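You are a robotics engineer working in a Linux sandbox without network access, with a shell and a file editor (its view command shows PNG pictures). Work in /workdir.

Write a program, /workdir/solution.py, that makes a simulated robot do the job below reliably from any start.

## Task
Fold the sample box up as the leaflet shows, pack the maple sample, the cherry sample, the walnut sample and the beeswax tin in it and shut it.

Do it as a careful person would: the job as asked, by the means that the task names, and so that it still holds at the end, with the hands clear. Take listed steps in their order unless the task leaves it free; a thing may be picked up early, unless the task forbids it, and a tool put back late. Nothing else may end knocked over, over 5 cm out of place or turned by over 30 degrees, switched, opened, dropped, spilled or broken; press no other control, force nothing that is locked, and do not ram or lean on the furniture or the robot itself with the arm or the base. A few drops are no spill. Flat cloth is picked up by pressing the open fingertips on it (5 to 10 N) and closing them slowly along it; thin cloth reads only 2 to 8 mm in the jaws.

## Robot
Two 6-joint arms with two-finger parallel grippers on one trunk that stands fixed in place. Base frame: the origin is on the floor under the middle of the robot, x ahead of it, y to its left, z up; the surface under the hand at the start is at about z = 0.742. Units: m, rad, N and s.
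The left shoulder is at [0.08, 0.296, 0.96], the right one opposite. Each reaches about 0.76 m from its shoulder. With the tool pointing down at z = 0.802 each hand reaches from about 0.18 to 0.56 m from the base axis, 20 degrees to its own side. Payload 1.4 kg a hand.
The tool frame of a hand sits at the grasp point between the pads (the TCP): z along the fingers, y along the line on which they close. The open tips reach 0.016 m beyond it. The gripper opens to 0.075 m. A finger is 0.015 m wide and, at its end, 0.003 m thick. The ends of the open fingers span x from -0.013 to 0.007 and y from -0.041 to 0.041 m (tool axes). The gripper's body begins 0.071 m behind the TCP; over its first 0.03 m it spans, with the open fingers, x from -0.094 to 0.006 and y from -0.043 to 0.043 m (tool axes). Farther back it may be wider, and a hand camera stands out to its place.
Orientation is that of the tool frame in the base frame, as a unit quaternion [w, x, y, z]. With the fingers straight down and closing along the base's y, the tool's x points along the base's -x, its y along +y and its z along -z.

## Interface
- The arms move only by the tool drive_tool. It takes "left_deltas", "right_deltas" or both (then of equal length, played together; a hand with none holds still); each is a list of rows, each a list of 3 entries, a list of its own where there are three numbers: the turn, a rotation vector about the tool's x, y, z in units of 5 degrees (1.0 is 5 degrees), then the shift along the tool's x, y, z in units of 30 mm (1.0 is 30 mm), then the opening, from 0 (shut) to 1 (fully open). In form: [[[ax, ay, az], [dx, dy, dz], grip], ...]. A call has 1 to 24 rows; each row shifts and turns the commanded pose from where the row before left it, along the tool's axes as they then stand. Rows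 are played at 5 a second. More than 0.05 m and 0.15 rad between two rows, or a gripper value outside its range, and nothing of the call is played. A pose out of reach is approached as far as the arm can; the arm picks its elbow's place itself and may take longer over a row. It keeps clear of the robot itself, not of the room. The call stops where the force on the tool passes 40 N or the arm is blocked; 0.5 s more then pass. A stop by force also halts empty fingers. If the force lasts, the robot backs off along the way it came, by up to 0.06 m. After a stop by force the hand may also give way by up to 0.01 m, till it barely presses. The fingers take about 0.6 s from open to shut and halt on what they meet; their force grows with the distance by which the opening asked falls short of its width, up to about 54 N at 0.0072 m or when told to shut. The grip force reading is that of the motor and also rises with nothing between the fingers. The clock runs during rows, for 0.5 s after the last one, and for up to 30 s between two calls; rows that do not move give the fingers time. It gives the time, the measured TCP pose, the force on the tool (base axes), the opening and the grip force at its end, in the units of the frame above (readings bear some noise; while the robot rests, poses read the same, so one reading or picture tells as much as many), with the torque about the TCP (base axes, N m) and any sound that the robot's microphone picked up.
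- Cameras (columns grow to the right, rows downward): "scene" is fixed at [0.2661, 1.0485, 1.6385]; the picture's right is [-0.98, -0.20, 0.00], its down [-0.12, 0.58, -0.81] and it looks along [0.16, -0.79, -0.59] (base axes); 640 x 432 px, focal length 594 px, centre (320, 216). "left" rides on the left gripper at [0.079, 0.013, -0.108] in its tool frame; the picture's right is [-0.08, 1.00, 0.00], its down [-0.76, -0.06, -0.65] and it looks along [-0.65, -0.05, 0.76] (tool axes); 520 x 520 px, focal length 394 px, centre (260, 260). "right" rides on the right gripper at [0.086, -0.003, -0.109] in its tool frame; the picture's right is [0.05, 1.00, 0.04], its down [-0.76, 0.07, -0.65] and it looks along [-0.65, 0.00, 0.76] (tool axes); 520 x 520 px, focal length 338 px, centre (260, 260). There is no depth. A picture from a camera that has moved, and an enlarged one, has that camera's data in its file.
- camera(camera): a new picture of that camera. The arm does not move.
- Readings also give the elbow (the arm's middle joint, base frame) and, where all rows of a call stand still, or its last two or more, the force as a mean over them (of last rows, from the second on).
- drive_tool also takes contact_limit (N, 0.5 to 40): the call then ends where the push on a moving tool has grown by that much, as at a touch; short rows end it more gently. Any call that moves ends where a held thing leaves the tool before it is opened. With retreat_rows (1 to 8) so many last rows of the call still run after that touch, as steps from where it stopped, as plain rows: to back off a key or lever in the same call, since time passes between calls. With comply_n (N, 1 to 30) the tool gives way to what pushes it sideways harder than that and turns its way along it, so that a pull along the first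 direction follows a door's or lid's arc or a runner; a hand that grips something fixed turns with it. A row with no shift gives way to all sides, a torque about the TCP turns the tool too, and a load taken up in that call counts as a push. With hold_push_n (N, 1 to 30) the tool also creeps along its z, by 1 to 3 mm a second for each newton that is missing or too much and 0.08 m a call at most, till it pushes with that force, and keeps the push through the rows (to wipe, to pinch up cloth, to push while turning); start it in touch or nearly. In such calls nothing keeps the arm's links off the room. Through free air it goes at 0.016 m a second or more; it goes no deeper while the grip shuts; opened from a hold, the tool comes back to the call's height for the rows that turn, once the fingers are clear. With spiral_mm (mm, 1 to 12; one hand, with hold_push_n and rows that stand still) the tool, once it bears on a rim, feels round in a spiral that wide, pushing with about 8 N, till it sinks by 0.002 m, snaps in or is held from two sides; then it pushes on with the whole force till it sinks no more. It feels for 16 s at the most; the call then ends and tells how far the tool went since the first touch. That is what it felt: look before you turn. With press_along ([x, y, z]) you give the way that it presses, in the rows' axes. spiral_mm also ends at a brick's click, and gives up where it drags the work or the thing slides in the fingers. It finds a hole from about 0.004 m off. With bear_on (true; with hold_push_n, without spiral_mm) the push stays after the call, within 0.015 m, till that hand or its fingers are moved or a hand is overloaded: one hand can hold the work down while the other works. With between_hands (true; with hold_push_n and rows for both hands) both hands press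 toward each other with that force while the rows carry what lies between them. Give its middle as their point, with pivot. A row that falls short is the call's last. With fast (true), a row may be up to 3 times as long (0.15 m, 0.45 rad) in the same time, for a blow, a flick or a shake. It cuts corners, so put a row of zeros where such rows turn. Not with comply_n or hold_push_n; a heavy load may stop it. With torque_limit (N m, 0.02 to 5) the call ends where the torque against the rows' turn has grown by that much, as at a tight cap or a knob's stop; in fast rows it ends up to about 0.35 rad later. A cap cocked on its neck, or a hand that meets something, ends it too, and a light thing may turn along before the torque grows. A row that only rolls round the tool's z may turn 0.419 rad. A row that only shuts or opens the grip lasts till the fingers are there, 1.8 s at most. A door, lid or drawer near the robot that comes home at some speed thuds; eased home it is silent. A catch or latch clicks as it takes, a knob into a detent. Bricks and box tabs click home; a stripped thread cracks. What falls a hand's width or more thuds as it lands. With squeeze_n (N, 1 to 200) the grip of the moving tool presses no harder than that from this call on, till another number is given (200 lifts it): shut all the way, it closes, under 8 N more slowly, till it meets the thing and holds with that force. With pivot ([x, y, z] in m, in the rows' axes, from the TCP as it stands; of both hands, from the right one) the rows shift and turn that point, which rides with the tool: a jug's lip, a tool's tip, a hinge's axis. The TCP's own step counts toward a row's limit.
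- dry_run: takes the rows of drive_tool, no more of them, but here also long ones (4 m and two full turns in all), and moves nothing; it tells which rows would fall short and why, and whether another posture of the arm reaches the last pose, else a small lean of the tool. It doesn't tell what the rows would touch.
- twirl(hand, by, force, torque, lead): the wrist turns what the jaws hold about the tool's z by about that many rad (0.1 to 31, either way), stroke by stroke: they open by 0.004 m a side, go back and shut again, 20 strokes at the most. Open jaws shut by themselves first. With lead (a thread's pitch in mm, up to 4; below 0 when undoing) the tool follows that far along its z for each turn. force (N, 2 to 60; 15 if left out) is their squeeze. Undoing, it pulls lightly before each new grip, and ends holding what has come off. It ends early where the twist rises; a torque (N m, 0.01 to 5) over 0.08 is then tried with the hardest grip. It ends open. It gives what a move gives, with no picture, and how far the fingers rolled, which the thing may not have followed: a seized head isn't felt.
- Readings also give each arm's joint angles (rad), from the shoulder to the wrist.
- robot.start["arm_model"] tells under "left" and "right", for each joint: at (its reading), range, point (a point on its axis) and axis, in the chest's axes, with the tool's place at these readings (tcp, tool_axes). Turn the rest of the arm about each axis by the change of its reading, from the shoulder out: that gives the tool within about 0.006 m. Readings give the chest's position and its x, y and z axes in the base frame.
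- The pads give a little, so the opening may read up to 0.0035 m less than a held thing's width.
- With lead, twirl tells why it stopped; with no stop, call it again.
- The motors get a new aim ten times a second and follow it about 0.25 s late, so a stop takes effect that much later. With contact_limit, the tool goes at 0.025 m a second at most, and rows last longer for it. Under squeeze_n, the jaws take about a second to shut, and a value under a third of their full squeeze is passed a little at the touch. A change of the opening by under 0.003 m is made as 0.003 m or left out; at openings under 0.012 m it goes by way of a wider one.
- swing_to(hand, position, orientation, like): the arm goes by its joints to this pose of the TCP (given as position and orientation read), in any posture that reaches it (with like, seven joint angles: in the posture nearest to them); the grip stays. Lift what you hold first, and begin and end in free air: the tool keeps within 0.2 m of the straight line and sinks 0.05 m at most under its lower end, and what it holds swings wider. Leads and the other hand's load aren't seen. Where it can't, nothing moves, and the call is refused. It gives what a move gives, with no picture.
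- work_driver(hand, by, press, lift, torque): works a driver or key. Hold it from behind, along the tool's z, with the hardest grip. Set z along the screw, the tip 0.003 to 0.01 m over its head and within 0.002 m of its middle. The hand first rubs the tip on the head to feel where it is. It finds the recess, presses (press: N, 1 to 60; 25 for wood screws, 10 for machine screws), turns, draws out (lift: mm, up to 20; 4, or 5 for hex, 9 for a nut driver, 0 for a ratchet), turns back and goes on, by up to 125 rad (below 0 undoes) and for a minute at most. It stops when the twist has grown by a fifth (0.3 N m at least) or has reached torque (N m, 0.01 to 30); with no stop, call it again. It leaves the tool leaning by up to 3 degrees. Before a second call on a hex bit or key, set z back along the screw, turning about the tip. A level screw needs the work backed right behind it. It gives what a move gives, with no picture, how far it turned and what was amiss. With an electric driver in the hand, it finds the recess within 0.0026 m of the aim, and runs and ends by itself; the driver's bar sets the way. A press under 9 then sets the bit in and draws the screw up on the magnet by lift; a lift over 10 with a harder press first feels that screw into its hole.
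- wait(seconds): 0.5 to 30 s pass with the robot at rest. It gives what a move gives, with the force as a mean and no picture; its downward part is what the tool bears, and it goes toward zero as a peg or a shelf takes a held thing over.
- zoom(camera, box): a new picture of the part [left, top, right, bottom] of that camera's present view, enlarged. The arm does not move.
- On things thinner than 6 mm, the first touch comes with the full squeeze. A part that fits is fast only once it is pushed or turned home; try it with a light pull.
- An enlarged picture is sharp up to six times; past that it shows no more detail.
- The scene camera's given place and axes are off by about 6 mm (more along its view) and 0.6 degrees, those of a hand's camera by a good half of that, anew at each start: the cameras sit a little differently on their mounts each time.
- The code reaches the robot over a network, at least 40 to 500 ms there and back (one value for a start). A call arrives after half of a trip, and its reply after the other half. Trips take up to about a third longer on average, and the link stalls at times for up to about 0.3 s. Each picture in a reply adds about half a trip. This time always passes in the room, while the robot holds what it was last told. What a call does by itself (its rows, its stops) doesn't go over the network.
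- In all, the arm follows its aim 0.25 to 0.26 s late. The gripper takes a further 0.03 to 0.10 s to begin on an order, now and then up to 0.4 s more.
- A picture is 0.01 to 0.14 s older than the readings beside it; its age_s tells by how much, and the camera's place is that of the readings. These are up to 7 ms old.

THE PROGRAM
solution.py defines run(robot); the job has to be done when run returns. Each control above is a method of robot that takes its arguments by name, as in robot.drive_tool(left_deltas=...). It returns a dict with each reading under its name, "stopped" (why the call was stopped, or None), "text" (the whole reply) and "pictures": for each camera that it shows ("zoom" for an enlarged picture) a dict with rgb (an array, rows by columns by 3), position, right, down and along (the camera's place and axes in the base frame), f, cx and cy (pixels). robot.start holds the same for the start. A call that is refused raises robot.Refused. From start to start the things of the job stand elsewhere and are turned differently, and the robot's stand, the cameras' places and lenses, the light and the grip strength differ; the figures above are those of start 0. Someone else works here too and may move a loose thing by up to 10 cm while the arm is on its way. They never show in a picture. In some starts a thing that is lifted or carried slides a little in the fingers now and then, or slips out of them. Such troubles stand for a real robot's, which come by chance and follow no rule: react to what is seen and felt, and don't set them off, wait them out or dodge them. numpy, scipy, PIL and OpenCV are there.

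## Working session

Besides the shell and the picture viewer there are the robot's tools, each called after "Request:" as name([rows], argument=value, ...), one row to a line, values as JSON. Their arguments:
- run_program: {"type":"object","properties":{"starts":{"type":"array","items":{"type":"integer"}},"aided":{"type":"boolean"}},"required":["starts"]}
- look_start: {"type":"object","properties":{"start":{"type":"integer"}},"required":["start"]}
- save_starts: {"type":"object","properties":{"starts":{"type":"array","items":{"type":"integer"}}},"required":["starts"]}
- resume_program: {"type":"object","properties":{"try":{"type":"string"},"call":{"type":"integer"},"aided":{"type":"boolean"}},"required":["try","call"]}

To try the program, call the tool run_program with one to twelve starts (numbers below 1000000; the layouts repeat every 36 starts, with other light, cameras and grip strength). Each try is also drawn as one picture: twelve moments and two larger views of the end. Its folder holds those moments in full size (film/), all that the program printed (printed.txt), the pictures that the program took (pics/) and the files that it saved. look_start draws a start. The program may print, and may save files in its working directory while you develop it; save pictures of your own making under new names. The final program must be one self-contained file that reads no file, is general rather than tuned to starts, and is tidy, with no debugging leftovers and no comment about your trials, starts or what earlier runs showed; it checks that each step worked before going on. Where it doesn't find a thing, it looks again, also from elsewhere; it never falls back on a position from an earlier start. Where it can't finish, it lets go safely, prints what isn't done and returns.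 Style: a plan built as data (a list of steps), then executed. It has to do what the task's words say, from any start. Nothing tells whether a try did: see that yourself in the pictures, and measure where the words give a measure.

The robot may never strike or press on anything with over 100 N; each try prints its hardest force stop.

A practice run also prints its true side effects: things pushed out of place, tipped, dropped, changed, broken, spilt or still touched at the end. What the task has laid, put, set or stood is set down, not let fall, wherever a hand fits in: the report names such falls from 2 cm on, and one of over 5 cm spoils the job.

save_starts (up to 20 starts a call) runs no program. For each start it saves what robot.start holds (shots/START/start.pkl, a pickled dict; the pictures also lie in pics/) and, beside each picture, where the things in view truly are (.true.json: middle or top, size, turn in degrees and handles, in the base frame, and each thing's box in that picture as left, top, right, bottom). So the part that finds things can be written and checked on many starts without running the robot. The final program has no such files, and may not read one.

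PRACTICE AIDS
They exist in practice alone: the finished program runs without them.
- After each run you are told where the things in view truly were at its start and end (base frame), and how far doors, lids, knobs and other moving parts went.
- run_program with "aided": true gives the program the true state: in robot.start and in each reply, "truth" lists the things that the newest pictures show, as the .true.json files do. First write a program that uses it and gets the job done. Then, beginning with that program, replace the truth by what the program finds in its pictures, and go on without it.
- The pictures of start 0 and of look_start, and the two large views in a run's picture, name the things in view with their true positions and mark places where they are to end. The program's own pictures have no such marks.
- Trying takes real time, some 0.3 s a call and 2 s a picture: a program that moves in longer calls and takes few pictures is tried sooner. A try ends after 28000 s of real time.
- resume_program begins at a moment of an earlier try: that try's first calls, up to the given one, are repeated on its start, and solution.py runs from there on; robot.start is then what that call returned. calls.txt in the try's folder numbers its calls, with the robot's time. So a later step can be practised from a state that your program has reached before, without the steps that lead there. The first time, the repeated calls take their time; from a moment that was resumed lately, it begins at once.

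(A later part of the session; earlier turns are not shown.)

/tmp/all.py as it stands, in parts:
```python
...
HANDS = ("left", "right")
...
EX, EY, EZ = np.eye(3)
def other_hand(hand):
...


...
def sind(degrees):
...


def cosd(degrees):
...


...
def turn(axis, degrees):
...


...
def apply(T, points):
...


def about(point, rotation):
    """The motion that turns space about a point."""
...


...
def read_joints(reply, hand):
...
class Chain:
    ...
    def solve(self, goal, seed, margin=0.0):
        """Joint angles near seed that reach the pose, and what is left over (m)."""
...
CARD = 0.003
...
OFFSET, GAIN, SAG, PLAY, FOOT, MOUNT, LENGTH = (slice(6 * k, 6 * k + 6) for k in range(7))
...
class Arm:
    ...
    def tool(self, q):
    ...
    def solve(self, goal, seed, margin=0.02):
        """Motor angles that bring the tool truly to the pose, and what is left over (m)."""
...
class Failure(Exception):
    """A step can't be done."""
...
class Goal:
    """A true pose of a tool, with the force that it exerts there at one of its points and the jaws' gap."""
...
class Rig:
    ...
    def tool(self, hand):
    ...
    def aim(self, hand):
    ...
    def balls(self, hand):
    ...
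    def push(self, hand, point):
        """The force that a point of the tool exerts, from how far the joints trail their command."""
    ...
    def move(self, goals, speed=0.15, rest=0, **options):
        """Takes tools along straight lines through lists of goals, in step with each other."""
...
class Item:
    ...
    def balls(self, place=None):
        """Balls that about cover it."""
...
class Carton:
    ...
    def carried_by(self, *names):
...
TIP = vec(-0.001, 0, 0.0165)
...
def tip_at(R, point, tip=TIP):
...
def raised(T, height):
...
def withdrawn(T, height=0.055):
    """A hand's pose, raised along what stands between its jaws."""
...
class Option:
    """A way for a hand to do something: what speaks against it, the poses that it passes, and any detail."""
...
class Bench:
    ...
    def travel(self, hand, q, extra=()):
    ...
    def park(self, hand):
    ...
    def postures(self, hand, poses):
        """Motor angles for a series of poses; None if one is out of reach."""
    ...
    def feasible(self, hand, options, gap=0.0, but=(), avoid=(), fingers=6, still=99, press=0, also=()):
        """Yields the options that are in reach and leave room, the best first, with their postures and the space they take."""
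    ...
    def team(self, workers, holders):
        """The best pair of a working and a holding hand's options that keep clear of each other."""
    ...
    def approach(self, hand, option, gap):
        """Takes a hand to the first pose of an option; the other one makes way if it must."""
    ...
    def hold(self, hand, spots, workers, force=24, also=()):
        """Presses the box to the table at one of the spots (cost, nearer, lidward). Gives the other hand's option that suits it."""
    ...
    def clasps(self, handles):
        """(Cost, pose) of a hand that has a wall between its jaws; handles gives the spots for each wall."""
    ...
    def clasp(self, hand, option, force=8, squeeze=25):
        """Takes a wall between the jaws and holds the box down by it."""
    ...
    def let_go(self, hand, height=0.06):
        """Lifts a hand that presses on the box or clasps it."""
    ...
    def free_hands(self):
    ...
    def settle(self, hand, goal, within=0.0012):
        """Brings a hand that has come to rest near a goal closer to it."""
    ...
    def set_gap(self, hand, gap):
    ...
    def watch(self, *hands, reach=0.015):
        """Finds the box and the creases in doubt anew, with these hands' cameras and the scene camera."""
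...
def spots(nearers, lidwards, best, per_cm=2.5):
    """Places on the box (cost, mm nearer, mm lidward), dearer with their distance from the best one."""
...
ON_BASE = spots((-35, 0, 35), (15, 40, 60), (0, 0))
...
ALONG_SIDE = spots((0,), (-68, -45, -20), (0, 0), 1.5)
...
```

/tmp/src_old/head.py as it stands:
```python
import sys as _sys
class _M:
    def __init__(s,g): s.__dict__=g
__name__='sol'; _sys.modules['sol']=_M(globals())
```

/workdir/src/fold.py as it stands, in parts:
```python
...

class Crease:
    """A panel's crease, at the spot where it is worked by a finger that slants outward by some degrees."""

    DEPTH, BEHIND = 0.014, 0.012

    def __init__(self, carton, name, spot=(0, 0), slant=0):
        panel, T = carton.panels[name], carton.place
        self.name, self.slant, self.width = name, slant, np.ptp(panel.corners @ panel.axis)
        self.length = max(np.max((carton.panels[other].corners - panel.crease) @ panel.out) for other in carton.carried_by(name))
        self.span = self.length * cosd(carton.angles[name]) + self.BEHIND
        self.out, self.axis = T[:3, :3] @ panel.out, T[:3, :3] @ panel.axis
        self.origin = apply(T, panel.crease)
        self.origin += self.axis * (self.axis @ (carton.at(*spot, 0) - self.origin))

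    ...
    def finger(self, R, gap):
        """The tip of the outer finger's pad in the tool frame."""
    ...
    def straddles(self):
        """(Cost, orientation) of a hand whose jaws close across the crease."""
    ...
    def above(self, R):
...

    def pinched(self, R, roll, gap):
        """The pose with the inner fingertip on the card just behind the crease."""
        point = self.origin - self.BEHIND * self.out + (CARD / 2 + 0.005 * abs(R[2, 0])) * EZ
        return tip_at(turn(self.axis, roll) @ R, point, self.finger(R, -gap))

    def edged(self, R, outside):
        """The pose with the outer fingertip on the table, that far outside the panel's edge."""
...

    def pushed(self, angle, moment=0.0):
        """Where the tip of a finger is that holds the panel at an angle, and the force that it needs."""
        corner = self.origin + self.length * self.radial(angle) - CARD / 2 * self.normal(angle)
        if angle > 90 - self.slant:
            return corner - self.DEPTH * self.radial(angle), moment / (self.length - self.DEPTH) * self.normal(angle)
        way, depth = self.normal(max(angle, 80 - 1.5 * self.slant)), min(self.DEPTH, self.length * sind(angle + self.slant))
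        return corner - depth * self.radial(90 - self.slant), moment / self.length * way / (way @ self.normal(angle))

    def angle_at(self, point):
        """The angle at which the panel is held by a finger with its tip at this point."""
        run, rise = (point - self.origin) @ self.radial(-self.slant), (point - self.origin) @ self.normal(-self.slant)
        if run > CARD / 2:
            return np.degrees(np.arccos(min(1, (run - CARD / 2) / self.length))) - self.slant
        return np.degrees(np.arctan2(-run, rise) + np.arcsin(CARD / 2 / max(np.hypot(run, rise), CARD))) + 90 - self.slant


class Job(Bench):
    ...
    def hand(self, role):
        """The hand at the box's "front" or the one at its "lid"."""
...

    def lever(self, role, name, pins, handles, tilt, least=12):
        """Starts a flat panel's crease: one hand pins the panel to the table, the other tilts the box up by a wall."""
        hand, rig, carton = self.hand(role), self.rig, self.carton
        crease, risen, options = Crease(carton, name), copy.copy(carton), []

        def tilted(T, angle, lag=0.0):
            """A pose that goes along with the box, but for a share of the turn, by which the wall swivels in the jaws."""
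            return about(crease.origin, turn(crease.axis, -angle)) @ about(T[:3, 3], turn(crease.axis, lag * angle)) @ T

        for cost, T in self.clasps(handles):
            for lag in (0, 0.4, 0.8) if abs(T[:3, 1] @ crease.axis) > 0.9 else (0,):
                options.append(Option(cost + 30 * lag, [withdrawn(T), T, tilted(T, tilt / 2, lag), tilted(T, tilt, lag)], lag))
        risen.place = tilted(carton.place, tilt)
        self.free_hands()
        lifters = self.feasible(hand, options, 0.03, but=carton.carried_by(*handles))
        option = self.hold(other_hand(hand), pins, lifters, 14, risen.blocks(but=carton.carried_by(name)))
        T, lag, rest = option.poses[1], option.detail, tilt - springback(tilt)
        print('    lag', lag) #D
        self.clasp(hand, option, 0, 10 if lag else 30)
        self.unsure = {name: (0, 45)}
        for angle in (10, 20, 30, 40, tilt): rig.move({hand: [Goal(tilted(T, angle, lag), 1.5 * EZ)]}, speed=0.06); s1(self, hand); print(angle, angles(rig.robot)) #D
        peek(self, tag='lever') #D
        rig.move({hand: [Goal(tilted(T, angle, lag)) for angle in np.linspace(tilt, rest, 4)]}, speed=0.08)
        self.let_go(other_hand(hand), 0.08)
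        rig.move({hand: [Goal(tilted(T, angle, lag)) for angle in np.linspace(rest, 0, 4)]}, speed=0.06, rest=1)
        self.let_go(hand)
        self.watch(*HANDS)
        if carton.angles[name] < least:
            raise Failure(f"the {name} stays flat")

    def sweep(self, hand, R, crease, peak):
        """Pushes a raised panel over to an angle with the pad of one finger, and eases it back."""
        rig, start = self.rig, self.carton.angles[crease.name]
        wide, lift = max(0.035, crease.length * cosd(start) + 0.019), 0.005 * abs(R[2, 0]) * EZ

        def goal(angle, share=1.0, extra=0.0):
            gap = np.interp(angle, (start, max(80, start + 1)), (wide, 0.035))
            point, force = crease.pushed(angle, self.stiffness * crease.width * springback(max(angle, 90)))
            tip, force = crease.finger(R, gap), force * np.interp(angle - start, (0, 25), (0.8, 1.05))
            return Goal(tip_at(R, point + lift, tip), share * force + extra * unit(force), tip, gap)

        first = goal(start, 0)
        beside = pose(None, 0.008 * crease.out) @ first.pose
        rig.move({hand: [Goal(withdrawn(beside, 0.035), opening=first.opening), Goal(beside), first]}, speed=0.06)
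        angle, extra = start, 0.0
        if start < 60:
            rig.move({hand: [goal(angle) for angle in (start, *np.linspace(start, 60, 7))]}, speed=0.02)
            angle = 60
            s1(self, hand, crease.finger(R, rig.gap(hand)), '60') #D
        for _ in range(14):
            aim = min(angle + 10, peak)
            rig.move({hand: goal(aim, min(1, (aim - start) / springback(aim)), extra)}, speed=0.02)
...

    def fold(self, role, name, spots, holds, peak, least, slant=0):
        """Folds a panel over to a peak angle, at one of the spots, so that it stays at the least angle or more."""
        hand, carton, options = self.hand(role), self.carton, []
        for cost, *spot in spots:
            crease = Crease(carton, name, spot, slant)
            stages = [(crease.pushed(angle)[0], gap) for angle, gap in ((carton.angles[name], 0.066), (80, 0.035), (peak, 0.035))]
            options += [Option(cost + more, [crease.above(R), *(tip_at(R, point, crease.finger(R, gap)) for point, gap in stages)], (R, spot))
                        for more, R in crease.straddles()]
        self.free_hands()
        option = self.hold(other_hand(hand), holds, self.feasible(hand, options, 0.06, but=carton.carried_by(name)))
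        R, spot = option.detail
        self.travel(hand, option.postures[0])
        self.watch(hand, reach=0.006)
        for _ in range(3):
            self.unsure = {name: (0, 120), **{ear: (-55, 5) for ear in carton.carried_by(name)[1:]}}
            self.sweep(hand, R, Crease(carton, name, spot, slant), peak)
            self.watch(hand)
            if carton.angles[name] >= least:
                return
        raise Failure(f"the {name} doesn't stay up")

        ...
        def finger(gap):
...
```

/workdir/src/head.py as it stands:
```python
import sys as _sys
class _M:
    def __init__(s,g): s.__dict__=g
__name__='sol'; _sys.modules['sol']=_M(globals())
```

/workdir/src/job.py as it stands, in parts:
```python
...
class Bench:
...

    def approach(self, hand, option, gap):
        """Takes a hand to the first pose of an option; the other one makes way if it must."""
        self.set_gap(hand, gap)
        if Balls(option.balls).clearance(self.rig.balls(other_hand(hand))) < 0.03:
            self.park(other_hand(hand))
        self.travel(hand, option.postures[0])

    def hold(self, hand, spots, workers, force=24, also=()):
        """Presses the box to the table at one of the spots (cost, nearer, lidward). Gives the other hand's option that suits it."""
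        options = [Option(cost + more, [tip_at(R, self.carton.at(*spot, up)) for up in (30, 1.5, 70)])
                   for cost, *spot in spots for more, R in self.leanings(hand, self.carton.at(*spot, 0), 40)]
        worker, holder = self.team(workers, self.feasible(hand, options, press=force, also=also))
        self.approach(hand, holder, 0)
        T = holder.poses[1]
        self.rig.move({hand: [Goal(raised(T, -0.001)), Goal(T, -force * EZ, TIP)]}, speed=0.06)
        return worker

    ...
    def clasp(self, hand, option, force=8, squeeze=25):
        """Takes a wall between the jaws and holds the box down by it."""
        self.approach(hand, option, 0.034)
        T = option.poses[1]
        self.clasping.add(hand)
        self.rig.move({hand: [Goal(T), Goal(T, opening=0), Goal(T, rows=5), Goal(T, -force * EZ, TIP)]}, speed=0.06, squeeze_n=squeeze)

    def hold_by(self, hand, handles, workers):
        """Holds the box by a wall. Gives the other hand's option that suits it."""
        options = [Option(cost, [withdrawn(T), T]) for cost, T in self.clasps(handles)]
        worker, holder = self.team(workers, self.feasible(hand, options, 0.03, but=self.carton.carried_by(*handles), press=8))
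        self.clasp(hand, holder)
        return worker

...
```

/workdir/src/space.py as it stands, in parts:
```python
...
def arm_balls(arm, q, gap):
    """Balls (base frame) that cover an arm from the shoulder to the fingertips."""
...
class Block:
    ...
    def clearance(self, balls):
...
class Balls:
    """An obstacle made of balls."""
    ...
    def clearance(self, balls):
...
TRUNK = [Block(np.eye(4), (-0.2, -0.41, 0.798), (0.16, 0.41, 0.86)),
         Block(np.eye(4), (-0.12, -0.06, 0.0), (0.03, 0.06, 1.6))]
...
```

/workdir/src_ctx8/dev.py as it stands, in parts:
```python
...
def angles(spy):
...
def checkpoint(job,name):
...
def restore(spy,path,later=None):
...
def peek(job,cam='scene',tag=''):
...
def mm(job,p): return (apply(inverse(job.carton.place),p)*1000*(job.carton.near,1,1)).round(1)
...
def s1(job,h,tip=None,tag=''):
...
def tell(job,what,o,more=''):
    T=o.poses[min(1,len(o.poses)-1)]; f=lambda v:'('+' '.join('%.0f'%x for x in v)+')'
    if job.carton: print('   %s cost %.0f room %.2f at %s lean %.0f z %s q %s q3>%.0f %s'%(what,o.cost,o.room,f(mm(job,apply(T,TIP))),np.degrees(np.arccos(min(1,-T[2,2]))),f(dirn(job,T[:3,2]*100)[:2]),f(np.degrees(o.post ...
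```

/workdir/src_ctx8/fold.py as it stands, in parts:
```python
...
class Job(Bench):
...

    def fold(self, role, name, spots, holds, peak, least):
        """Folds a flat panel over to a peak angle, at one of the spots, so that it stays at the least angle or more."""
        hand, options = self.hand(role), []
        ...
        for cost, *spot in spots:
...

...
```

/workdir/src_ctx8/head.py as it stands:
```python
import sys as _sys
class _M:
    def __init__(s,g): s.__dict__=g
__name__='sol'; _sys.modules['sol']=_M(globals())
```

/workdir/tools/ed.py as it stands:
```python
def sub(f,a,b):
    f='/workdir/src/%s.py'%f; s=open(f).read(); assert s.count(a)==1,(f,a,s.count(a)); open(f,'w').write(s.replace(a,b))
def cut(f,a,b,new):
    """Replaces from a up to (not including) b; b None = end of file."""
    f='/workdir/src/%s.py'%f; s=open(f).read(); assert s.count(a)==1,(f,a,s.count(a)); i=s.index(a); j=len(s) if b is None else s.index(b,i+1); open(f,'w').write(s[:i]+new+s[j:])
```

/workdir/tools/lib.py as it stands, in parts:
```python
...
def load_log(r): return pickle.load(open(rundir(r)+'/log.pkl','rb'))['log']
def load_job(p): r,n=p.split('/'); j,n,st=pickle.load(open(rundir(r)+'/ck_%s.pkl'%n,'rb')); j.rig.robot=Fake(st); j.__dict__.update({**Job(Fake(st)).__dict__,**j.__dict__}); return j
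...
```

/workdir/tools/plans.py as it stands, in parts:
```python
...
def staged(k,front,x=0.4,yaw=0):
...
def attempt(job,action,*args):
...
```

```bash
cd /workdir; python3 - <<'E'
exec(open('tools/ed.py').read())
sub('fold','min(self.DEPTH, self.length * sind(angle + self.slant))','min(self.DEPTH, self.length * sind(angle) / cosd(self.slant))')
sub('fold','''    def lever(self, role,''','''    def prise(self, name, pinches, spots, least=15):
        """Starts the first panel: one hand springs its edge off the table in a pinch, a slanting finger of the other gets under it."""
        rig, carton, pincher, lifter = self.rig, self.carton, self.hand("lid"), self.hand("front")
        if carton.angles[name] >= least:
            return
        pinching, lifting = [], []
        for cost, *spot in pinches:
            crease = Crease(carton, name, spot)
            pinching += [Option(cost + more, [crease.above(R), crease.pinched(R, -5, crease.span), crease.pinched(R, 7, crease.span)], (R, spot))
                         for more, R in crease.straddles()]
        for (cost, *spot), slant in itertools.product(spots, (30, 22, 15)):
            crease = Crease(carton, name, spot, slant)
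            lifting += [Option(cost + more + 2 * (30 - slant), crease.stages(R, 0, 70), (R, spot, slant)) for more, R in crease.straddles()]
        self.free_hands()
        lift, pinch = self.team(self.feasible(lifter, lifting, 0.07, but=carton.carried_by(name)),
                                self.feasible(pincher, pinching, 0.063, press=22))
        self.approach(pincher, pinch, 0.063)
        self.approach(lifter, lift, 0.07)
        self.watch(*HANDS, reach=0.006)
        self.unsure = {name: (0, 50)}
        self.spring(pincher, pinch.detail[0], Crease(carton, name, pinch.detail[1]))
        carton.angles[name] = 9.0
        self.sweep(lifter, lift.detail[0], Crease(carton, name, *lift.detail[1:]), 70)
        rig.move({pincher: Goal(rig.aim(pincher), -5 * EZ, TIP, opening=0.072)}, squeeze_n=200)
        self.let_go(pincher, 0.08)
        self.watch(*HANDS)
        if carton.angles[name] < least:
            raise Failure(f"the {name} doesn't come off the table")

    def spring(self, hand, R, crease):
        """Pinches a panel between its edge and a fingertip that presses behind the crease, and rolls the hand a little."""
        rig, span, outer = self.rig, crease.span, crease.finger(R, crease.span)

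        def goal(roll, opening=None):
            return Goal(crease.pinched(R, roll, span), -22 * EZ - 3 * crease.out, crease.finger(R, -span), opening, 2)

        beside = crease.edged(R, 0.009)
        rig.move({hand: [Goal(raised(beside, 0.02), opening=span), Goal(beside), Goal(beside, -3 * EZ, outer)]}, speed=0.05)
        rig.move({hand: Goal(crease.edged(R, 0), -3 * EZ - 5 * crease.out, outer, rows=6)}, speed=0.02, rest=1)
        s1(self, hand, outer, 'edge') #D
        rig.move({hand: goal(-3.5)})
        rig.move({hand: goal(-3.5, 0)}, rest=2, squeeze_n=7.9)
        rig.move({hand: [goal(roll) for roll in (-1, 2, 5)]})
        print('     sprung', mm(self, apply(rig.tool(hand), crease.finger(R, -rig.gap(hand)))), rig.gap(hand), rig.reply[hand+'_gripper_force'], angles(rig.robot)) #D

    def lever(self, role,''')
sub('fold','''    def angle_at(self, point):''','''    def stages(self, R, start, peak):
        """Poses that a hand passes as it pushes the panel from one angle to another."""
        return [self.above(R)] + [tip_at(R, self.pushed(angle)[0] + outside * self.out, self.finger(R, gap))
                                  for angle, gap, outside in ((start, 0.066, 0.008), (min(80, peak), 0.035, 0), (peak, 0.035, 0))]

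    def angle_at(self, point):''')
cut('fold','            stages = [(crease.pushed(angle)[0], gap)','        self.free_hands()','''            options += [Option(cost + more, crease.stages(R, carton.angles[name], peak), (R, spot)) for more, R in crease.straddles()]
''')
cut('fold','        def tilted(T, angle, lag=0.0):','        risen.place =','''        def tilted(T, angle, lag=0.0):
            """A pose that goes along with the box, but for a share of the turn, by which the wall bends or swivels in the jaws."""
            pivot = T[:3, 3] if abs(T[:3, 1] @ crease.axis) > 0.7 else apply(withdrawn(T, -0.028), TIP)
            return about(crease.origin, turn(crease.axis, -angle)) @ about(pivot, turn(crease.axis, lag * angle)) @ T

        for (cost, T), lag in itertools.product(self.clasps(handles), lags):
            options.append(Option(cost + 40 * lag, [withdrawn(T), T, tilted(T, tilt / 2, lag), tilted(T, tilt, lag)], lag))
''')
sub('fold','handles, tilt, least=12):','handles, tilt, lags=(0, 0.3, 0.6, 0.9), least=12):')
sub('fold','holds, peak, least, slant=0):','holds, peak, least):')
sub('fold','''Crease(carton, name, spot, slant)
            options +=''','''Crease(carton, name, spot)
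            options +=''')
sub('fold','Crease(carton, name, spot, slant), peak)','Crease(carton, name, spot), peak)')
E
cat > /tmp/p.py <<'E'
exec(open('/workdir/tools/plans.py').read())
for x in (.385,.40,.42,.45):
    print('prise',x); attempt(staged(0,.07,x),Job.prise,'near side',spots((0,),(50,68),(0,50),1),spots((0,),(-68,-50),(0,-50),1))
for x in (.385,.42,.45):
  print('far side',x); attempt(staged(1,.07,x),Job.lever,'front','far side',spots((-128,),(30,50,68),(-128,30),1),{'near side':spots((96.5,),(-62,-40,-20),(96.5,0),1)},45)
E
sed -i "s/np.degrees(min(q\[2\] for q in o.postures)),more))/np.degrees(min(q[2] for q in o.postures)),more),o.detail if isinstance(o.detail,(int,float)) else '')/" src/dev.py
time python3 /tmp/p.py 2>&1 | cut -c1-150
```

```text
prise 0.385
   work cost 81 room 0.18 at (125 -68 11) lean 37 z (-32 50) q (12 -11 166 -4 65 102) q3>164  
   hold cost 37 room 0.20 at (116 68 -0) lean 11 z (-9 -17) q (56 26 102 42 84 -33) q3>102 apart 22 total 135 
prise 0.4
   work cost 55 room 0.75 at (124 -68 7) lean 25 z (-24 34) q (18 -9 155 13 75 108) q3>154  
   hold cost 40 room 0.38 at (116 68 0) lean 21 z (-8 -34) q (51 21 111 32 78 -37) q3>110 apart 16 total 123 
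prise 0.42
   work cost 33 room 0.95 at (125 -68 11) lean 29 z (-35 34) q (39 -7 149 8 87 -54) q3>149  
   hold cost 40 room 0.79 at (116 68 1) lean 30 z (-8 -50) q (45 18 117 22 69 -40) q3>115 apart 28 total 81 
prise 0.45
   work cost 15 room 1.00 at (127 -68 15) lean 36 z (-47 34) q (38 -4 151 -3 91 -58) q3>150  
   hold cost 32 room 1.00 at (116 68 1) lean 30 z (-8 -50) q (42 23 110 25 68 -44) q3>108 apart 27 total 56 
far side 0.385
   work cost 33 room 1.00 at (98 -62 28) lean 10 z (-3 17) q (23 1 138 35 81 113) q3>93  0.6
   hold cost 18 room 1.00 at (-128 50 2) lean 20 z (-28 -20) q (30 54 71 34 88 85) q3>68 apart 49 total 51 
far side 0.42
   work cost 30 room 1.00 at (98 -40 28) lean 10 z (-3 17) q (24 9 128 36 82 115) q3>80  0.6
   hold cost 27 room 1.00 at (-128 68 2) lean 20 z (-29 -18) q (27 59 61 39 88 85) q3>58 apart 41 total 57 
far side 0.45
   work cost 38 room 1.00 at (98 -40 28) lean 20 z (-3 34) q (17 15 126 31 71 108) q3>76  0.6
   hold cost 50 room 1.00 at (-128 68 2) lean 20 z (-30 -17) q (26 67 45 47 88 86) q3>39 apart 47 total 88 
real	0m49.510s
user	0m49.389s
sys	0m0.195s
```

```bash
cd /workdir; cat > exp/b5.py <<'E'


def main(spy):
  job=restore(spy,'076/s3'); rig=job.rig
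  job.prise('near side',spots((0,),(50,68),(0,50),1),spots((0,),(-68,-50),(0,-50),1)); checkpoint(job,'prised')
  job.fold("front", "near side", ALONG_SIDE, ON_BASE, 157, 80); checkpoint(job,'near')
  job.lever('front','far side',spots((-128,),(30,50,68),(-128,30),1),{'near side':spots((96.5,),(-62,-40,-20),(96.5,0),1)},45); checkpoint(job,'lever')
E
./mk b5
```

```text
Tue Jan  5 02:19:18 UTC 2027
```

Request:
resume_program(try="076_start39", call=164, aided=true)

```text
start 39: the program ran to its end; ended at 436 s after 16 calls; force stops 0; side effects: sample box left back ear is still touched; picture: runs/091_start39/film.png
truly, at the start (base frame, m): sample box middle [0.487, -0.193, 0.746], turned 19.0 degrees; maple sample middle [0.481, 0.333, 0.754], turned 123.0 degrees; sample box inside top [0.486, -0.191, 0.748], turned 19.0 degrees; cherry sample middle [0.578, 0.221, 0.754], turned -177.0 degrees; walnut sample middle [0.741, 0.145, 0.754], turned -32.0 degrees; beeswax tin middle [0.567, -0.548, 0.755], turned 15.0 degrees; sample box left side middle [0.371, -0.233, 0.746], turned to 0.0 degrees (shut 90.0, open 0.0); sample box left front ear middle [0.406, -0.335, 0.746], turned to -0.0 degrees (shut 90.0, open 0.0); sample box left back ear middle [0.336, -0.132, 0.746], turned to 0.0 degrees (shut 90.0, open 0.0); sample box front wall middle [0.522, -0.295, 0.746], turned to -0.0 degrees (shut 90.0, open 0.0); sample box back wall middle [0.452, -0.092, 0.746], turned to -0.0 degrees (shut 90.0, open 0.0); sample box wall top middle [0.531, -0.322, 0.746], turned to -0.0 degrees (shut 90.0, open 0.0); sample box left lid wing middle [0.312, -0.029, 0.746], turned to 0.0 degrees (shut 90.0, open 0.0); sample box inner wall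 middle [0.54, -0.349, 0.746], turned to -0.0 degrees (shut 90.0, open 0.0); sample box lid middle [0.418, 0.005, 0.746], turned to 0.0 degrees (shut 90.0, open 0.0); sample box right side middle [0.602, -0.153, 0.746], turned to 0.0 degrees (shut 90.0, open 0.0)
truly, at the end (base frame, m): sample box middle [0.409, -0.066, 0.746], turned 6.0 degrees; maple sample middle [0.336, 0.431, 0.754], turned -180.0 degrees; sample box inside top [0.409, -0.064, 0.748], turned 6.0 degrees; cherry sample middle [0.346, 0.501, 0.754], turned 180.0 degrees; walnut sample middle [0.474, 0.433, 0.754], turned 1.0 degrees; beeswax tin middle [0.322, -0.375, 0.755], turned 16.0 degrees; sample box left back ear middle [0.277, 0.028, 0.746], turned to -0.0 degrees (shut 90.0, open 0.0); sample box left front ear middle [0.299, -0.186, 0.746], turned to 0.0 degrees (shut 90.0, open 0.0); sample box left side middle [0.288, -0.079, 0.746], turned to 0.0 degrees (shut 90.0, open 0.0); sample box back wall middle [0.398, 0.041, 0.746], turned to 0.0 degrees (shut 90.0, open 0.0); sample box front wall middle [0.42, -0.173, 0.746], turned to 0.0 degrees (shut 90.0, open 0.0); sample box wall top middle [0.423, -0.202, 0.746], turned to 0.0 degrees (shut 90.0, open 0.0); sample box left lid wing middle [0.276, 0.134, 0.746], turned to 0.0 degrees (shut 90.0, open 0.0); sample box inner wall middle [0.426, -0.23, 0.746], turned to 0.0 degrees (shut 90.0, open 0.0); sample box lid middle [0.388, 0.142, 0.746], turned to -0.0 degrees (shut 90.0, open 0.0); sample box right front ear middle [0.542, -0.16, 0.746], turned to 0.0 degrees (shut 90.0, open 0.0)
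truly, parts that move: sample box left side turns from 90 (shut) to 0 (open) degrees: 0 at the start, 0 to 7.5 on the way, 0 at the end; sample box left front ear turns from 90 (shut) to 0 (open) degrees: -0 at the start, -0 to -0 on the way, 0 at the end; sample box left back ear turns from 90 (shut) to 0 (open) degrees: 0 at the start, -0.5 to 0 on the way, -0 at the end; sample box front wall turns from 90 (shut) to 0 (open) degrees: -0 at the start, -0 to -0 on the way, 0 at the end; sample box back wall turns from 90 (shut) to 0 (open) degrees: -0 at the start, -0 to -0 on the way, 0 at the end; sample box wall top turns from 90 (shut) to 0 (open) degrees: -0 at the start, -0 to -0 on the way, 0 at the end; sample box left lid wing turns from 90 (shut) to 0 (open) degrees: 0 at the start, 0 to 0 on the way, 0 at the end; sample box inner wall turns from 90 (shut) to 0 (open) degrees: -0 at the start, -0 to -0 on the way, 0 at the end
1, in play
    raise Halt("an arm was stopped on its way")
sol.Halt: an arm was stopped on its way
```

```bash
cd /workdir; ./out 50 200
```

```text
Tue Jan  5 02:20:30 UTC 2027
/workdir/runs/091_start39
   work cost 49 room 0.91 at (124 -68 7) lean 25 z (-24 34) q (14 -4 152 14 72 102) q3>151  
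   hold cost 70 room 0.05 at (116 68 1) lean 30 z (-8 -50) q (50 15 122 14 70 -38) q3>122 apart 36 total 119 
  [171] watch  fit 548/582 moved [ 0. -2.] 0.0 err [-6. -3.  3.] tilt 0
    edge l aim [147.5  68.    1. ] is [142.8  77.8  -3.5] F [4.8 2.3 0.6] push [-3.3 -1.1 -1.6] g63.4
     sprung [99.2 79.   0.6] 0.0468 5.9 ls=7.5 box [0.414, -0.07, 0.746] 2.0 tilt 0
   [178] stopped in row 5 (left hand): the held thing left the tool; the commanded pose is now the measured one
Traceback (most recent call last):
  File "solution.py", line 2214, in run
    try: main(spy)
         ~~~~^^^^^
  File "solution.py", line 2256, in main
    job.prise('near side',spots((0,),(50,68),(0,50),1),spots((0,),(-68,-50),(0,-50),1)); checkpoint(job,'prised')
    ~~~~~~~~~^^^^^^^^^^^^^^^^^^^^^^^^^^^^^^^^^^^^^^^^^^^^^^^^^^^^^^^^^^^^^^^^^^^^^^^^^^
  File "solution.py", line 1736, in prise
    self.sweep(lifter, lift.detail[0], Crease(carton, name, *lift.detail[1:]), 70)
    ~~~~~~~~~~^^^^^^^^^^^^^^^^^^^^^^^^^^^^^^^^^^^^^^^^^^^^^^^^^^^^^^^^^^^^^^^^^^^^
  File "solution.py", line 1805, in sweep
    rig.move({hand: [goal(angle) for angle in (start, *np.linspace(start, 60, 7))]}, speed=0.02)
    ~~~~~~~~^^^^^^^^^^^^^^^^^^^^^^^^^^^^^^^^^^^^^^^^^^^^^^^^^^^^^^^^^^^^^^^^^^^^^^^^^^^^^^^^^^^^
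  File "solution.py", line 597, in move
    self.play({hand: path[1:] + [path[-1]] * rest for hand, path in paths.items()}, **options)
    ~~~~~~~~~^^^^^^^^^^^^^^^^^^^^^^^^^^^^^^^^^^^^^^^^^^^^^^^^^^^^^^^^^^^^^^^^^^^^^^^^^^^^^^^^^
  File "solution.py", line 541, in play
    raise Halt("an arm was stopped on its way")
sol.Halt: an arm was stopped on its way
```

```bash
cd /workdir; python3 - <<'E'
exec(open('tools/ed.py').read())
cut('fold','''        self.spring(pincher, pinch.detail[0]''','    def lever(self, role,','''        R, crease = lift.detail[0], Crease(carton, name, *lift.detail[1:])
        self.touch_down(lifter, crease, R, 0.07)
        pressing = self.spring(pincher, pinch.detail[0], Crease(carton, name, pinch.detail[1]))
        tip = crease.finger(R, 0.07)
        rig.move({lifter: Goal(tip_at(R, crease.pushed(10)[0] + corner_drop(R), tip), -4.5 * crease.out, tip, rows=6)}, speed=0.02, rest=1)
        s1(self, lifter, tip, 'under'); print(angles(rig.robot)); peek(self, lifter, 'under') #D
        rig.move({pincher: pressing})
        s1(self, lifter, tip, 'alone'); print(angles(rig.robot)) #D
        carton.angles[name] = 10.0
        self.sweep(lifter, R, crease, 70, under=True)
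        self.let_go(pincher, 0.08)
        self.watch(*HANDS)
        if carton.angles[name] < least:
            raise Failure(f"the {name} doesn't come off the table")

    def touch_down(self, hand, crease, R, gap):
        """Sets the outer fingertip on the table beside a flat panel, and takes the crease's height from there."""
        rig, tip = self.rig, crease.finger(R, gap)
        T = tip_at(R, crease.pushed(0)[0] + 0.009 * crease.out + corner_drop(R), tip)
        rig.move({hand: Goal(raised(T, 0.008), opening=gap)}, speed=0.08)
        self.settle(hand, Goal(raised(T, 0.008)), 0.002)
        rig.move({hand: [Goal(T), Goal(raised(T, -0.002), -2.5 * EZ, tip)]}, speed=0.04, rest=1)
        s1(self, hand, tip, 'touch') #D
        lower = apply(rig.tool(hand), tip)[2] - apply(T, tip)[2]
        crease.origin[2] += lower
        rig.move({hand: Goal(raised(T, lower))})

    def spring(self, hand, R, crease):
        """Pinches a panel between its edge and a fingertip behind the crease and rolls the hand. Gives the goal that frees the edge."""
        rig, span = self.rig, crease.length + crease.BEHIND
        outer, tipped = crease.finger(R, span), turn(crease.axis, -6) @ R

        def goal(roll, opening=None, push=4):
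            return Goal(crease.pinched(R, roll), -23 * EZ - push * crease.out, crease.finger(R, -span), opening, 2)

        self.touch_down(hand, crease, tipped, span)
        rig.move({hand: Goal(tip_at(tipped, crease.pushed(0)[0] + corner_drop(R), outer), -2.5 * EZ - 6 * crease.out, outer, rows=6)}, speed=0.02, rest=1)
        s1(self, hand, outer, 'edge') #D
        rig.move({hand: [goal(-3.5), goal(-3.5, span - 0.0045), *map(goal, (0, 3.5, 7))]})
        print('     sprung', mm(self, apply(rig.tool(hand), crease.finger(R, -rig.gap(hand)))), rig.gap(hand), rig.reply[hand+'_gripper_force'], angles(rig.robot)) #D
        return goal(7, span + 0.007, -2)

''')
cut('fold','    def pinched(self, R, roll, gap):','    def pushed(','''    def pinched(self, R, roll):
        """The pose with the inner fingertip on the card just behind the crease and the outer one at the panel's edge."""
        point = self.origin - self.BEHIND * self.out + CARD / 2 * EZ + corner_drop(R)
        return tip_at(turn(self.axis, roll) @ R, point, self.finger(R, -self.length - self.BEHIND))

''')
sub('fold','        self.span = self.length * cosd(carton.angles[name]) + self.BEHIND\n','')
sub('fold','Option(cost + more, [crease.above(R), crease.pinched(R, -5, crease.span), crease.pinched(R, 7, crease.span)]','Option(cost + 1.5 * more, [crease.above(R), crease.pinched(R, -5), crease.pinched(R, 7)]')
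sub('fold','''class Crease:''','''def corner_drop(R):
    """How far the middle of a leaning fingertip stands above its lower corner."""
    return 0.005 * abs(R[2, 0]) * EZ


class Crease:''')
s=open('src/fold.py').read(); a,b=s.split('class Crease:'); open('src/fold.py','w').write(a+'class Crease:'+b.replace('0.005 * abs(R[2, 0]) * EZ','corner_drop(R)'))
sub('fold','def sweep(self, hand, R, crease, peak):','def sweep(self, hand, R, crease, peak, under=False):')
sub('fold','''        rig.move({hand: [Goal(withdrawn(beside, 0.035), opening=first.opening), Goal(beside), first]}, speed=0.06)''','''        if not under:
            rig.move({hand: [Goal(withdrawn(beside, 0.035), opening=first.opening), Goal(beside), first]}, speed=0.06)''')
E
sed -i 's/spots((0,),(50,68),(0,50),1)/spots((0,),(45,64),(0,50),1)/' exp/b5.py
./mk b5
```

```text
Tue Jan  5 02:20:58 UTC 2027
```

Request:
resume_program(try="076_start39", call=164, aided=true)

```text
start 39: the program ran to its end; ended at 429 s after 13 calls; force stops 0; side effects: the hand isn't clear of sample box; picture: runs/092_start39/film.png
truly, at the start (base frame, m): sample box middle [0.487, -0.193, 0.746], turned 19.0 degrees; maple sample middle [0.481, 0.333, 0.754], turned 123.0 degrees; sample box inside top [0.486, -0.191, 0.748], turned 19.0 degrees; cherry sample middle [0.578, 0.221, 0.754], turned -177.0 degrees; walnut sample middle [0.741, 0.145, 0.754], turned -32.0 degrees; beeswax tin middle [0.567, -0.548, 0.755], turned 15.0 degrees; sample box left side middle [0.371, -0.233, 0.746], turned to 0.0 degrees (shut 90.0, open 0.0); sample box left front ear middle [0.406, -0.335, 0.746], turned to -0.0 degrees (shut 90.0, open 0.0); sample box left back ear middle [0.336, -0.132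, 0.746], turned to 0.0 degrees (shut 90.0, open 0.0); sample box front wall middle [0.522, -0.295, 0.746], turned to -0.0 degrees (shut 90.0, open 0.0); sample box back wall middle [0.452, -0.092, 0.746], turned to -0.0 degrees (shut 90.0, open 0.0); sample box wall top middle [0.531, -0.322, 0.746], turned to -0.0 degrees (shut 90.0, open 0.0); sample box left lid wing middle [0.312, -0.029, 0.746], turned to 0.0 degrees (shut 90.0, open 0.0); sample box inner wall middle [0.54, -0.349, 0.746], turned to -0.0 degrees (shut 90.0, open 0.0); sample box lid middle [0.418, 0.005, 0.746], turned to 0.0 degrees (shut 90.0, open 0.0); sample box right side middle [0.602, -0.153, 0.746], turned to 0.0 degrees (shut 90.0, open 0.0)
truly, at the end (base frame, m): sample box middle [0.41, -0.071, 0.746], turned 2.0 degrees; maple sample middle [0.336, 0.431, 0.754], turned -180.0 degrees; sample box inside top [0.41, -0.07, 0.748], turned 2.0 degrees; cherry sample middle [0.346, 0.501, 0.754], turned 180.0 degrees; walnut sample middle [0.474, 0.433, 0.754], turned 1.0 degrees; beeswax tin middle [0.322, -0.375, 0.755], turned 16.0 degrees; sample box left front ear middle [0.292, -0.184, 0.746], turned to 0.0 degrees (shut 90.0, open 0.0); sample box left side middle [0.288, -0.076, 0.746], turned to 0.0 degrees (shut 90.0, open 0.0); sample box front wall middle [0.414, -0.179, 0.746], turned to 0.0 degrees (shut 90.0, open 0.0); sample box wall top middle [0.415, -0.207, 0.746], turned to 0.0 degrees (shut 90.0, open 0.0); sample box inner wall middle [0.416, -0.236, 0.746], turned to -0.0 degrees (shut 90.0, open 0.0); sample box back wall middle [0.406, 0.036, 0.746], turned to -0.0 degrees (shut 90.0, open 0.0); sample box right front ear middle [0.536, -0.174, 0.746],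 turned to 0.0 degrees (shut 90.0, open 0.0); sample box right side middle [0.532, -0.067, 0.746], turned to 0.0 degrees (shut 90.0, open 0.0); sample box left lid wing middle [0.29, 0.137, 0.746], turned to 0.0 degrees (shut 90.0, open 0.0); sample box lid flap middle [0.398, 0.235, 0.746], turned to 0.0 degrees (shut 90.0, open 0.0)
truly, parts that move: sample box left side turns from 90 (shut) to 0 (open) degrees: 0 at the start, 0 to 0 on the way, 0 at the end; sample box left front ear turns from 90 (shut) to 0 (open) degrees: -0 at the start, -0 to -0 on the way, 0 at the end; sample box left back ear turns from 90 (shut) to 0 (open) degrees: 0 at the start, 0 to 0 on the way, 0 at the end; sample box front wall turns from 90 (shut) to 0 (open) degrees: -0 at the start, -0 to -0 on the way, 0 at the end; sample box back wall turns from 90 (shut) to 0 (open) degrees: -0 at the start, -0 to -0 on the way, -0 at the end; sample box wall top turns from 90 (shut) to 0 (open) degrees: -0 at the start, -0 to -0 on the way, 0 at the end; sample box left lid wing turns from 90 (shut) to 0 (open) degrees: 0 at the start, 0 to 0 on the way, 0 at the end; sample box inner wall turns from 90 (shut) to 0 (open) degrees: -0 at the start, -0 to -0 on the way, -0 at the end
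1, in play
    raise Halt("an arm was stopped on its way")
sol.Halt: an arm was stopped on its way
```

```bash
cd /workdir; ./out 70 200
```

```text
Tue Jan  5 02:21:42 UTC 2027
/workdir/runs/092_start39
   work cost 49 room 0.91 at (124 -68 7) lean 25 z (-24 34) q (14 -4 152 14 72 102) q3>151  
   hold cost 49 room 0.32 at (116 64 0) lean 21 z (-8 -34) q (53 21 110 27 77 -36) q3>110 apart 12 total 131 
  [172] watch  fit 623/685 moved [-0. -0.] -0.0 err [-6. -1.  3.] tilt 0
    touch r aim [156.5 -68.   -1.8] is [161.2 -72.5  -5.8] F [-0.2 -0.8  1.8] push [ 0.  -0.1 -0.6] g69.8
   [176] left hand out of reach, approached as far as the arm can: row 5 (row 5: the arm would meet the robot's body; short by 0.008 m and 0.035 rad)
Traceback (most recent call last):
  File "solution.py", line 2231, in run
    try: main(spy)
         ~~~~^^^^^
  File "solution.py", line 2273, in main
    job.prise('near side',spots((0,),(45,64),(0,50),1),spots((0,),(-68,-50),(0,-50),1)); checkpoint(job,'prised')
    ~~~~~~~~~^^^^^^^^^^^^^^^^^^^^^^^^^^^^^^^^^^^^^^^^^^^^^^^^^^^^^^^^^^^^^^^^^^^^^^^^^^
  File "solution.py", line 1735, in prise
    pressing = self.spring(pincher, pinch.detail[0], Crease(carton, name, pinch.detail[1]))
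  File "solution.py", line 1768, in spring
    self.touch_down(hand, crease, tipped, span)
    ~~~~~~~~~~~~~~~^^^^^^^^^^^^^^^^^^^^^^^^^^^^
  File "solution.py", line 1752, in touch_down
    rig.move({hand: Goal(raised(T, 0.008), opening=gap)}, speed=0.08)
    ~~~~~~~~^^^^^^^^^^^^^^^^^^^^^^^^^^^^^^^^^^^^^^^^^^^^^^^^^^^^^^^^^
  File "solution.py", line 597, in move
    self.play({hand: path[1:] + [path[-1]] * rest for hand, path in paths.items()}, **options)
    ~~~~~~~~~^^^^^^^^^^^^^^^^^^^^^^^^^^^^^^^^^^^^^^^^^^^^^^^^^^^^^^^^^^^^^^^^^^^^^^^^^^^^^^^^^
  File "solution.py", line 541, in play
    raise Halt("an arm was stopped on its way")
sol.Halt: an arm was stopped on its way
```

```bash
cd /workdir; cat > /tmp/p.py <<'E'
exec(open('/workdir/tools/lib.py').read())
job=load_job('076/s3'); e=[e for e in load_log('092') if e['kind']=='move'][-1]
B={}
for h,a in job.rig.arms.items():
    print(h,np.degrees(a.errors[OFFSET]),np.degrees(a.errors[FOOT][3:]))
    for tag,q in (('meas',read_joints(e['r'],h)),('sent',a.chain.solve(e['sent'][h],read_joints(e['r'],h))[0])):
        t=arm_balls(a,q,e['r'][h+'_finger_gap']); keep=a.errors; a.errors=0*keep; n=arm_balls(a,q,e['r'][h+'_finger_gap']); a.errors=keep; B[h,tag]=t,n
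        print(' ',tag,'plate true %.0f nominal %.0f'%(TRUNK[0].clearance(t)*1000,TRUNK[0].clearance(n)*1000),np.argmin([TRUNK[0].clearance(b[None]) for b in n]),(n-t)[0]*1000)
for tag in ('meas','sent'): print(tag,[Balls(B['left',tag][k]).clearance(B['right','meas'][k])*1000 for k in (0,1)])
E
python3 /tmp/p.py; grep -h "out of reach" runs/*/printed.txt | sed 's/.*(row [0-9]*: //; s/; short.*//' | sort | uniq -c
```

```text
left [ 0.15  0.35 -0.77  3.67  0.98  3.6 ] [ 0.2  -0.61 -0.01]
  meas plate true 95 nominal 94 35 [ 7.91 -1.73  2.95  0.  ]
  sent plate true 35 nominal 33 13 [  0.19 -18.16   7.09   0.  ]
right [-0.1  -0.21  0.59  0.09  0.42 -0.6 ] [-0.12 -1.22 -0.01]
  meas plate true 38 nominal 43 13 [ 4.81  0.24 -0.44  0.  ]
  sent plate true 39 nominal 44 13 [ 4.79  0.26 -0.41  0.  ]
meas [np.float64(327.5357053395332), np.float64(330.073897011135)]
sent [np.float64(37.72916292765752), np.float64(34.83889576477517)]
      1 joint 4 at its end (1 is at the shoulder)
      2 the arm would meet the other arm
      6 the arm would meet the robot's body
```

```bash
cd /workdir; python3 - <<'E'
exec(open('tools/ed.py').read())
cut('job','    def approach(','    def hold(','''    def approach(self, hand, option, gap, joining=False):
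        """Takes a hand to the first pose of an option. Unless it joins the other hand, that one makes way if it must."""
        self.set_gap(hand, gap)
        if not joining and Balls(option.balls).clearance(self.rig.balls(other_hand(hand))) < 0.03:
            self.park(other_hand(hand))
        self.travel(hand, option.postures[0])

''')
sub('job','''        self.approach(hand, option, 0.034)
''','')
sub('job','''        self.clasp(hand, holder)
''','''        self.approach(hand, holder, 0.034)
        self.clasp(hand, holder)
''')
sub('fold','        self.clasp(hand, option, 0,','        self.approach(hand, option, 0.034, joining=True)\n        self.clasp(hand, option, 0,')
sub('fold','self.approach(lifter, lift, 0.07)','self.approach(lifter, lift, 0.07, joining=True)')
sub('fold','''        rig.move({hand: [Goal(T), Goal(raised(T, -0.002), -2.5 * EZ, tip)]}, speed=0.04, rest=1)
        s1(self, hand, tip, 'touch') #D
        lower = apply(rig.tool(hand), tip)[2] - apply(T, tip)[2]
''','''        level, T = apply(T, tip)[2], raised(rig.aim(hand), -0.008)
        for depth in (0.001, 0.005, 0.009):
            rig.move({hand: Goal(raised(T, -depth), -2 * EZ, tip, rows=2)}, speed=0.04, rest=1)
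            s1(self, hand, tip, 'touch') #D
            if rig.push(hand, tip)[2] < -1.5:
                break
        lower = apply(rig.tool(hand), tip)[2] - level
''')
sub('fold','''        rig.move({hand: Goal(raised(T, lower))})
''','''        rig.move({hand: Goal(raised(T, level + lower - apply(T, tip)[2]))})
''')
E
./mk b5
```

```text
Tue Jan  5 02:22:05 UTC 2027
```

Request:
resume_program(try="076_start39", call=164, aided=true)

```text
start 39: the program ran to its end; ended at 459 s after 29 calls; force stops 0; side effects: none; picture: runs/093_start39/film.png
truly, at the start (base frame, m): sample box middle [0.487, -0.193, 0.746], turned 19.0 degrees; maple sample middle [0.481, 0.333, 0.754], turned 123.0 degrees; sample box inside top [0.486, -0.191, 0.748], turned 19.0 degrees; cherry sample middle [0.578, 0.221, 0.754], turned -177.0 degrees; walnut sample middle [0.741, 0.145, 0.754], turned -32.0 degrees; beeswax tin middle [0.567, -0.548, 0.755], turned 15.0 degrees; sample box left side middle [0.371, -0.233, 0.746], turned to 0.0 degrees (shut 90.0, open 0.0); sample box left front ear middle [0.406, -0.335, 0.746], turned to -0.0 degrees (shut 90.0, open 0.0); sample box left back ear middle [0.336, -0.132, 0.746], turned to 0.0 degrees (shut 90.0, open 0.0); sample box front wall middle [0.522, -0.295, 0.746], turned to -0.0 degrees (shut 90.0, open 0.0); sample box back wall middle [0.452, -0.092, 0.746], turned to -0.0 degrees (shut 90.0, open 0.0); sample box wall top middle [0.531, -0.322, 0.746], turned to -0.0 degrees (shut 90.0, open 0.0); sample box left lid wing middle [0.312, -0.029, 0.746], turned to 0.0 degrees (shut 90.0, open 0.0); sample box inner wall middle [0.54, -0.349, 0.746], turned to -0.0 degrees (shut 90.0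, open 0.0); sample box lid middle [0.418, 0.005, 0.746], turned to 0.0 degrees (shut 90.0, open 0.0); sample box right side middle [0.602, -0.153, 0.746], turned to 0.0 degrees (shut 90.0, open 0.0)
truly, at the end (base frame, m): sample box middle [0.416, -0.068, 0.746], turned 4.0 degrees; maple sample middle [0.336, 0.431, 0.754], turned -180.0 degrees; sample box inside top [0.415, -0.066, 0.748], turned 4.0 degrees; cherry sample middle [0.346, 0.501, 0.754], turned 180.0 degrees; walnut sample middle [0.474, 0.433, 0.754], turned 1.0 degrees; beeswax tin middle [0.322, -0.375, 0.755], turned 16.0 degrees; sample box left front ear middle [0.302, -0.184, 0.747], turned to 0.0 degrees (shut 90.0, open 0.0); sample box left back ear middle [0.286, 0.03, 0.747], turned to 0.0 degrees (shut 90.0, open 0.0); sample box left side middle [0.294, -0.077, 0.747], turned to 1.0 degrees (shut 90.0, open 0.0); sample box back wall middle [0.408, 0.039, 0.746], turned to 0.0 degrees (shut 90.0, open 0.0); sample box front wall middle [0.423, -0.175, 0.746], turned to 0.0 degrees (shut 90.0, open 0.0); sample box wall top middle [0.426, -0.204, 0.746], turned to -0.0 degrees (shut 90.0, open 0.0); sample box left lid wing middle [0.289, 0.136, 0.746], turned to 0.0 degrees (shut 90.0, open 0.0); sample box inner wall middle [0.428, -0.232, 0.746], turned to -0.0 degrees (shut 90.0, open 0.0); sample box lid middle [0.4, 0.141, 0.746], turned to -0.0 degrees (shut 90.0, open 0.0); sample box right back ear middle [0.529, 0.048, 0.746], turned to 0.0 degrees (shut 90.0, open 0.0)
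truly, parts that move: sample box left side turns from 90 (shut) to 0 (open) degrees: 0 at the start, 0 to 13.4 on the way, 1 at the end; sample box left front ear turns from 90 (shut) to 0 (open) degrees: -0 at the start, -0 to -0 on the way, 0 at the end; sample box left back ear turns from 90 (shut) to 0 (open) degrees: 0 at the start, 0 to 0 on the way, 0 at the end; sample box front wall turns from 90 (shut) to 0 (open) degrees: -0 at the start, -0 to -0 on the way, 0 at the end; sample box back wall turns from 90 (shut) to 0 (open) degrees: -0 at the start, -0 to -0 on the way, 0 at the end; sample box wall top turns from 90 (shut) to 0 (open) degrees: -0 at the start, -0 to -0 on the way, -0 at the end; sample box left lid wing turns from 90 (shut) to 0 (open) degrees: 0 at the start, 0 to 0 on the way, 0 at the end; sample box inner wall turns from 90 (shut) to 0 (open) degrees: -0 at the start, -0 to -0 on the way, -0 at the end
re(f"the {name} doesn't come off the table")
sol.Failure: the near side doesn't come off the table
```

```bash
cd /workdir; ./out 70 200
```

```text
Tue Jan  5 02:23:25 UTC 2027
/workdir/runs/093_start39
   work cost 49 room 0.91 at (124 -68 7) lean 25 z (-24 34) q (14 -4 152 14 72 102) q3>151  
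   hold cost 49 room 0.32 at (116 64 0) lean 21 z (-8 -34) q (53 21 110 27 77 -36) q3>110 apart 12 total 131 
  [171] watch  fit 552/603 moved [-0. -1.] 0.0 err [-7. -2.  3.] tilt 0
    touch r aim [156.5 -68.   -0.8] is [161.2 -71.3  -3.9] F [0.5 0.2 1.4] push [-0.2 -0.3  0. ] g69.8
    touch r aim [156.5 -68.   -4.8] is [162.1 -71.5  -7.7] F [ 0.6 -1.6  3. ] push [-0.5  0.4 -0.9] g69.8
    touch r aim [156.5 -68.   -8.8] is [161.9 -71.5 -11.4] F [-0.8 -0.2  0.7] push [-0.5  0.5 -1.1] g69.8
    touch l aim [156.5  64.   -0.8] is [159.8  69.8  -3.4] F [-0.2  0.4  3.1] push [ 0.1 -0.1 -1. ] g62.9
    touch l aim [156.5  64.   -4.8] is [159.1  69.9  -3.8] F [-0.4  0.6  6.2] push [-0.1 -1.2 -4. ] g62.9
    edge l aim [147.6  64.   -3.8] is [142.9  66.3  -3.5] F [7.  1.9 0.4] push [-4.7 -0.3 -2.5] g63.4
     sprung [84.  65.7  1.8] 0.0612 15.4 ls=13.4 box [0.413, -0.072, 0.746] 2.0 tilt 0
    under r aim [144.6 -68.  -11.4] is [145.5 -66.   -9.2] F [6.7 0.6 2.7] push [-5.   1.  -2.4] g70.1
ls=13.3 box [0.413, -0.072, 0.746] 2.0 tilt 0
  [184] under: ls=13.3 box [0.413, -0.072, 0.746] 2.0 tilt 0
    alone r aim [144.6 -68.  -11.4] is [145.5 -65.9  -9.2] F [ 6.  -0.7  4.6] push [-5.   1.  -2.3] g70.1
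 box [0.413, -0.072, 0.746] 2.0 tilt 0
    60 r aim [119.2 -68.   20.1] is [ 88.5 -65.   34.3] F [ 0.6  0.3 -1.3] push [-1.   2.1 -2.9] g43.7
  [188] peak:  box [0.416, -0.068, 0.746] 4.0 tilt 0
  [193] watch ns=1(1.0)[67/75] fit 567/586 moved [6. 4.] 2.0 err [-7. -1.  3.] tilt 0
Traceback (most recent call last):
  File "solution.py", line 2236, in run
    try: main(spy)
         ~~~~^^^^^
  File "solution.py", line 2278, in main
    job.prise('near side',spots((0,),(45,64),(0,50),1),spots((0,),(-68,-50),(0,-50),1)); checkpoint(job,'prised')
    ~~~~~~~~~^^^^^^^^^^^^^^^^^^^^^^^^^^^^^^^^^^^^^^^^^^^^^^^^^^^^^^^^^^^^^^^^^^^^^^^^^^
  File "solution.py", line 1746, in prise
    raise Failure(f"the {name} doesn't come off the table")
sol.Failure: the near side doesn't come off the table
```

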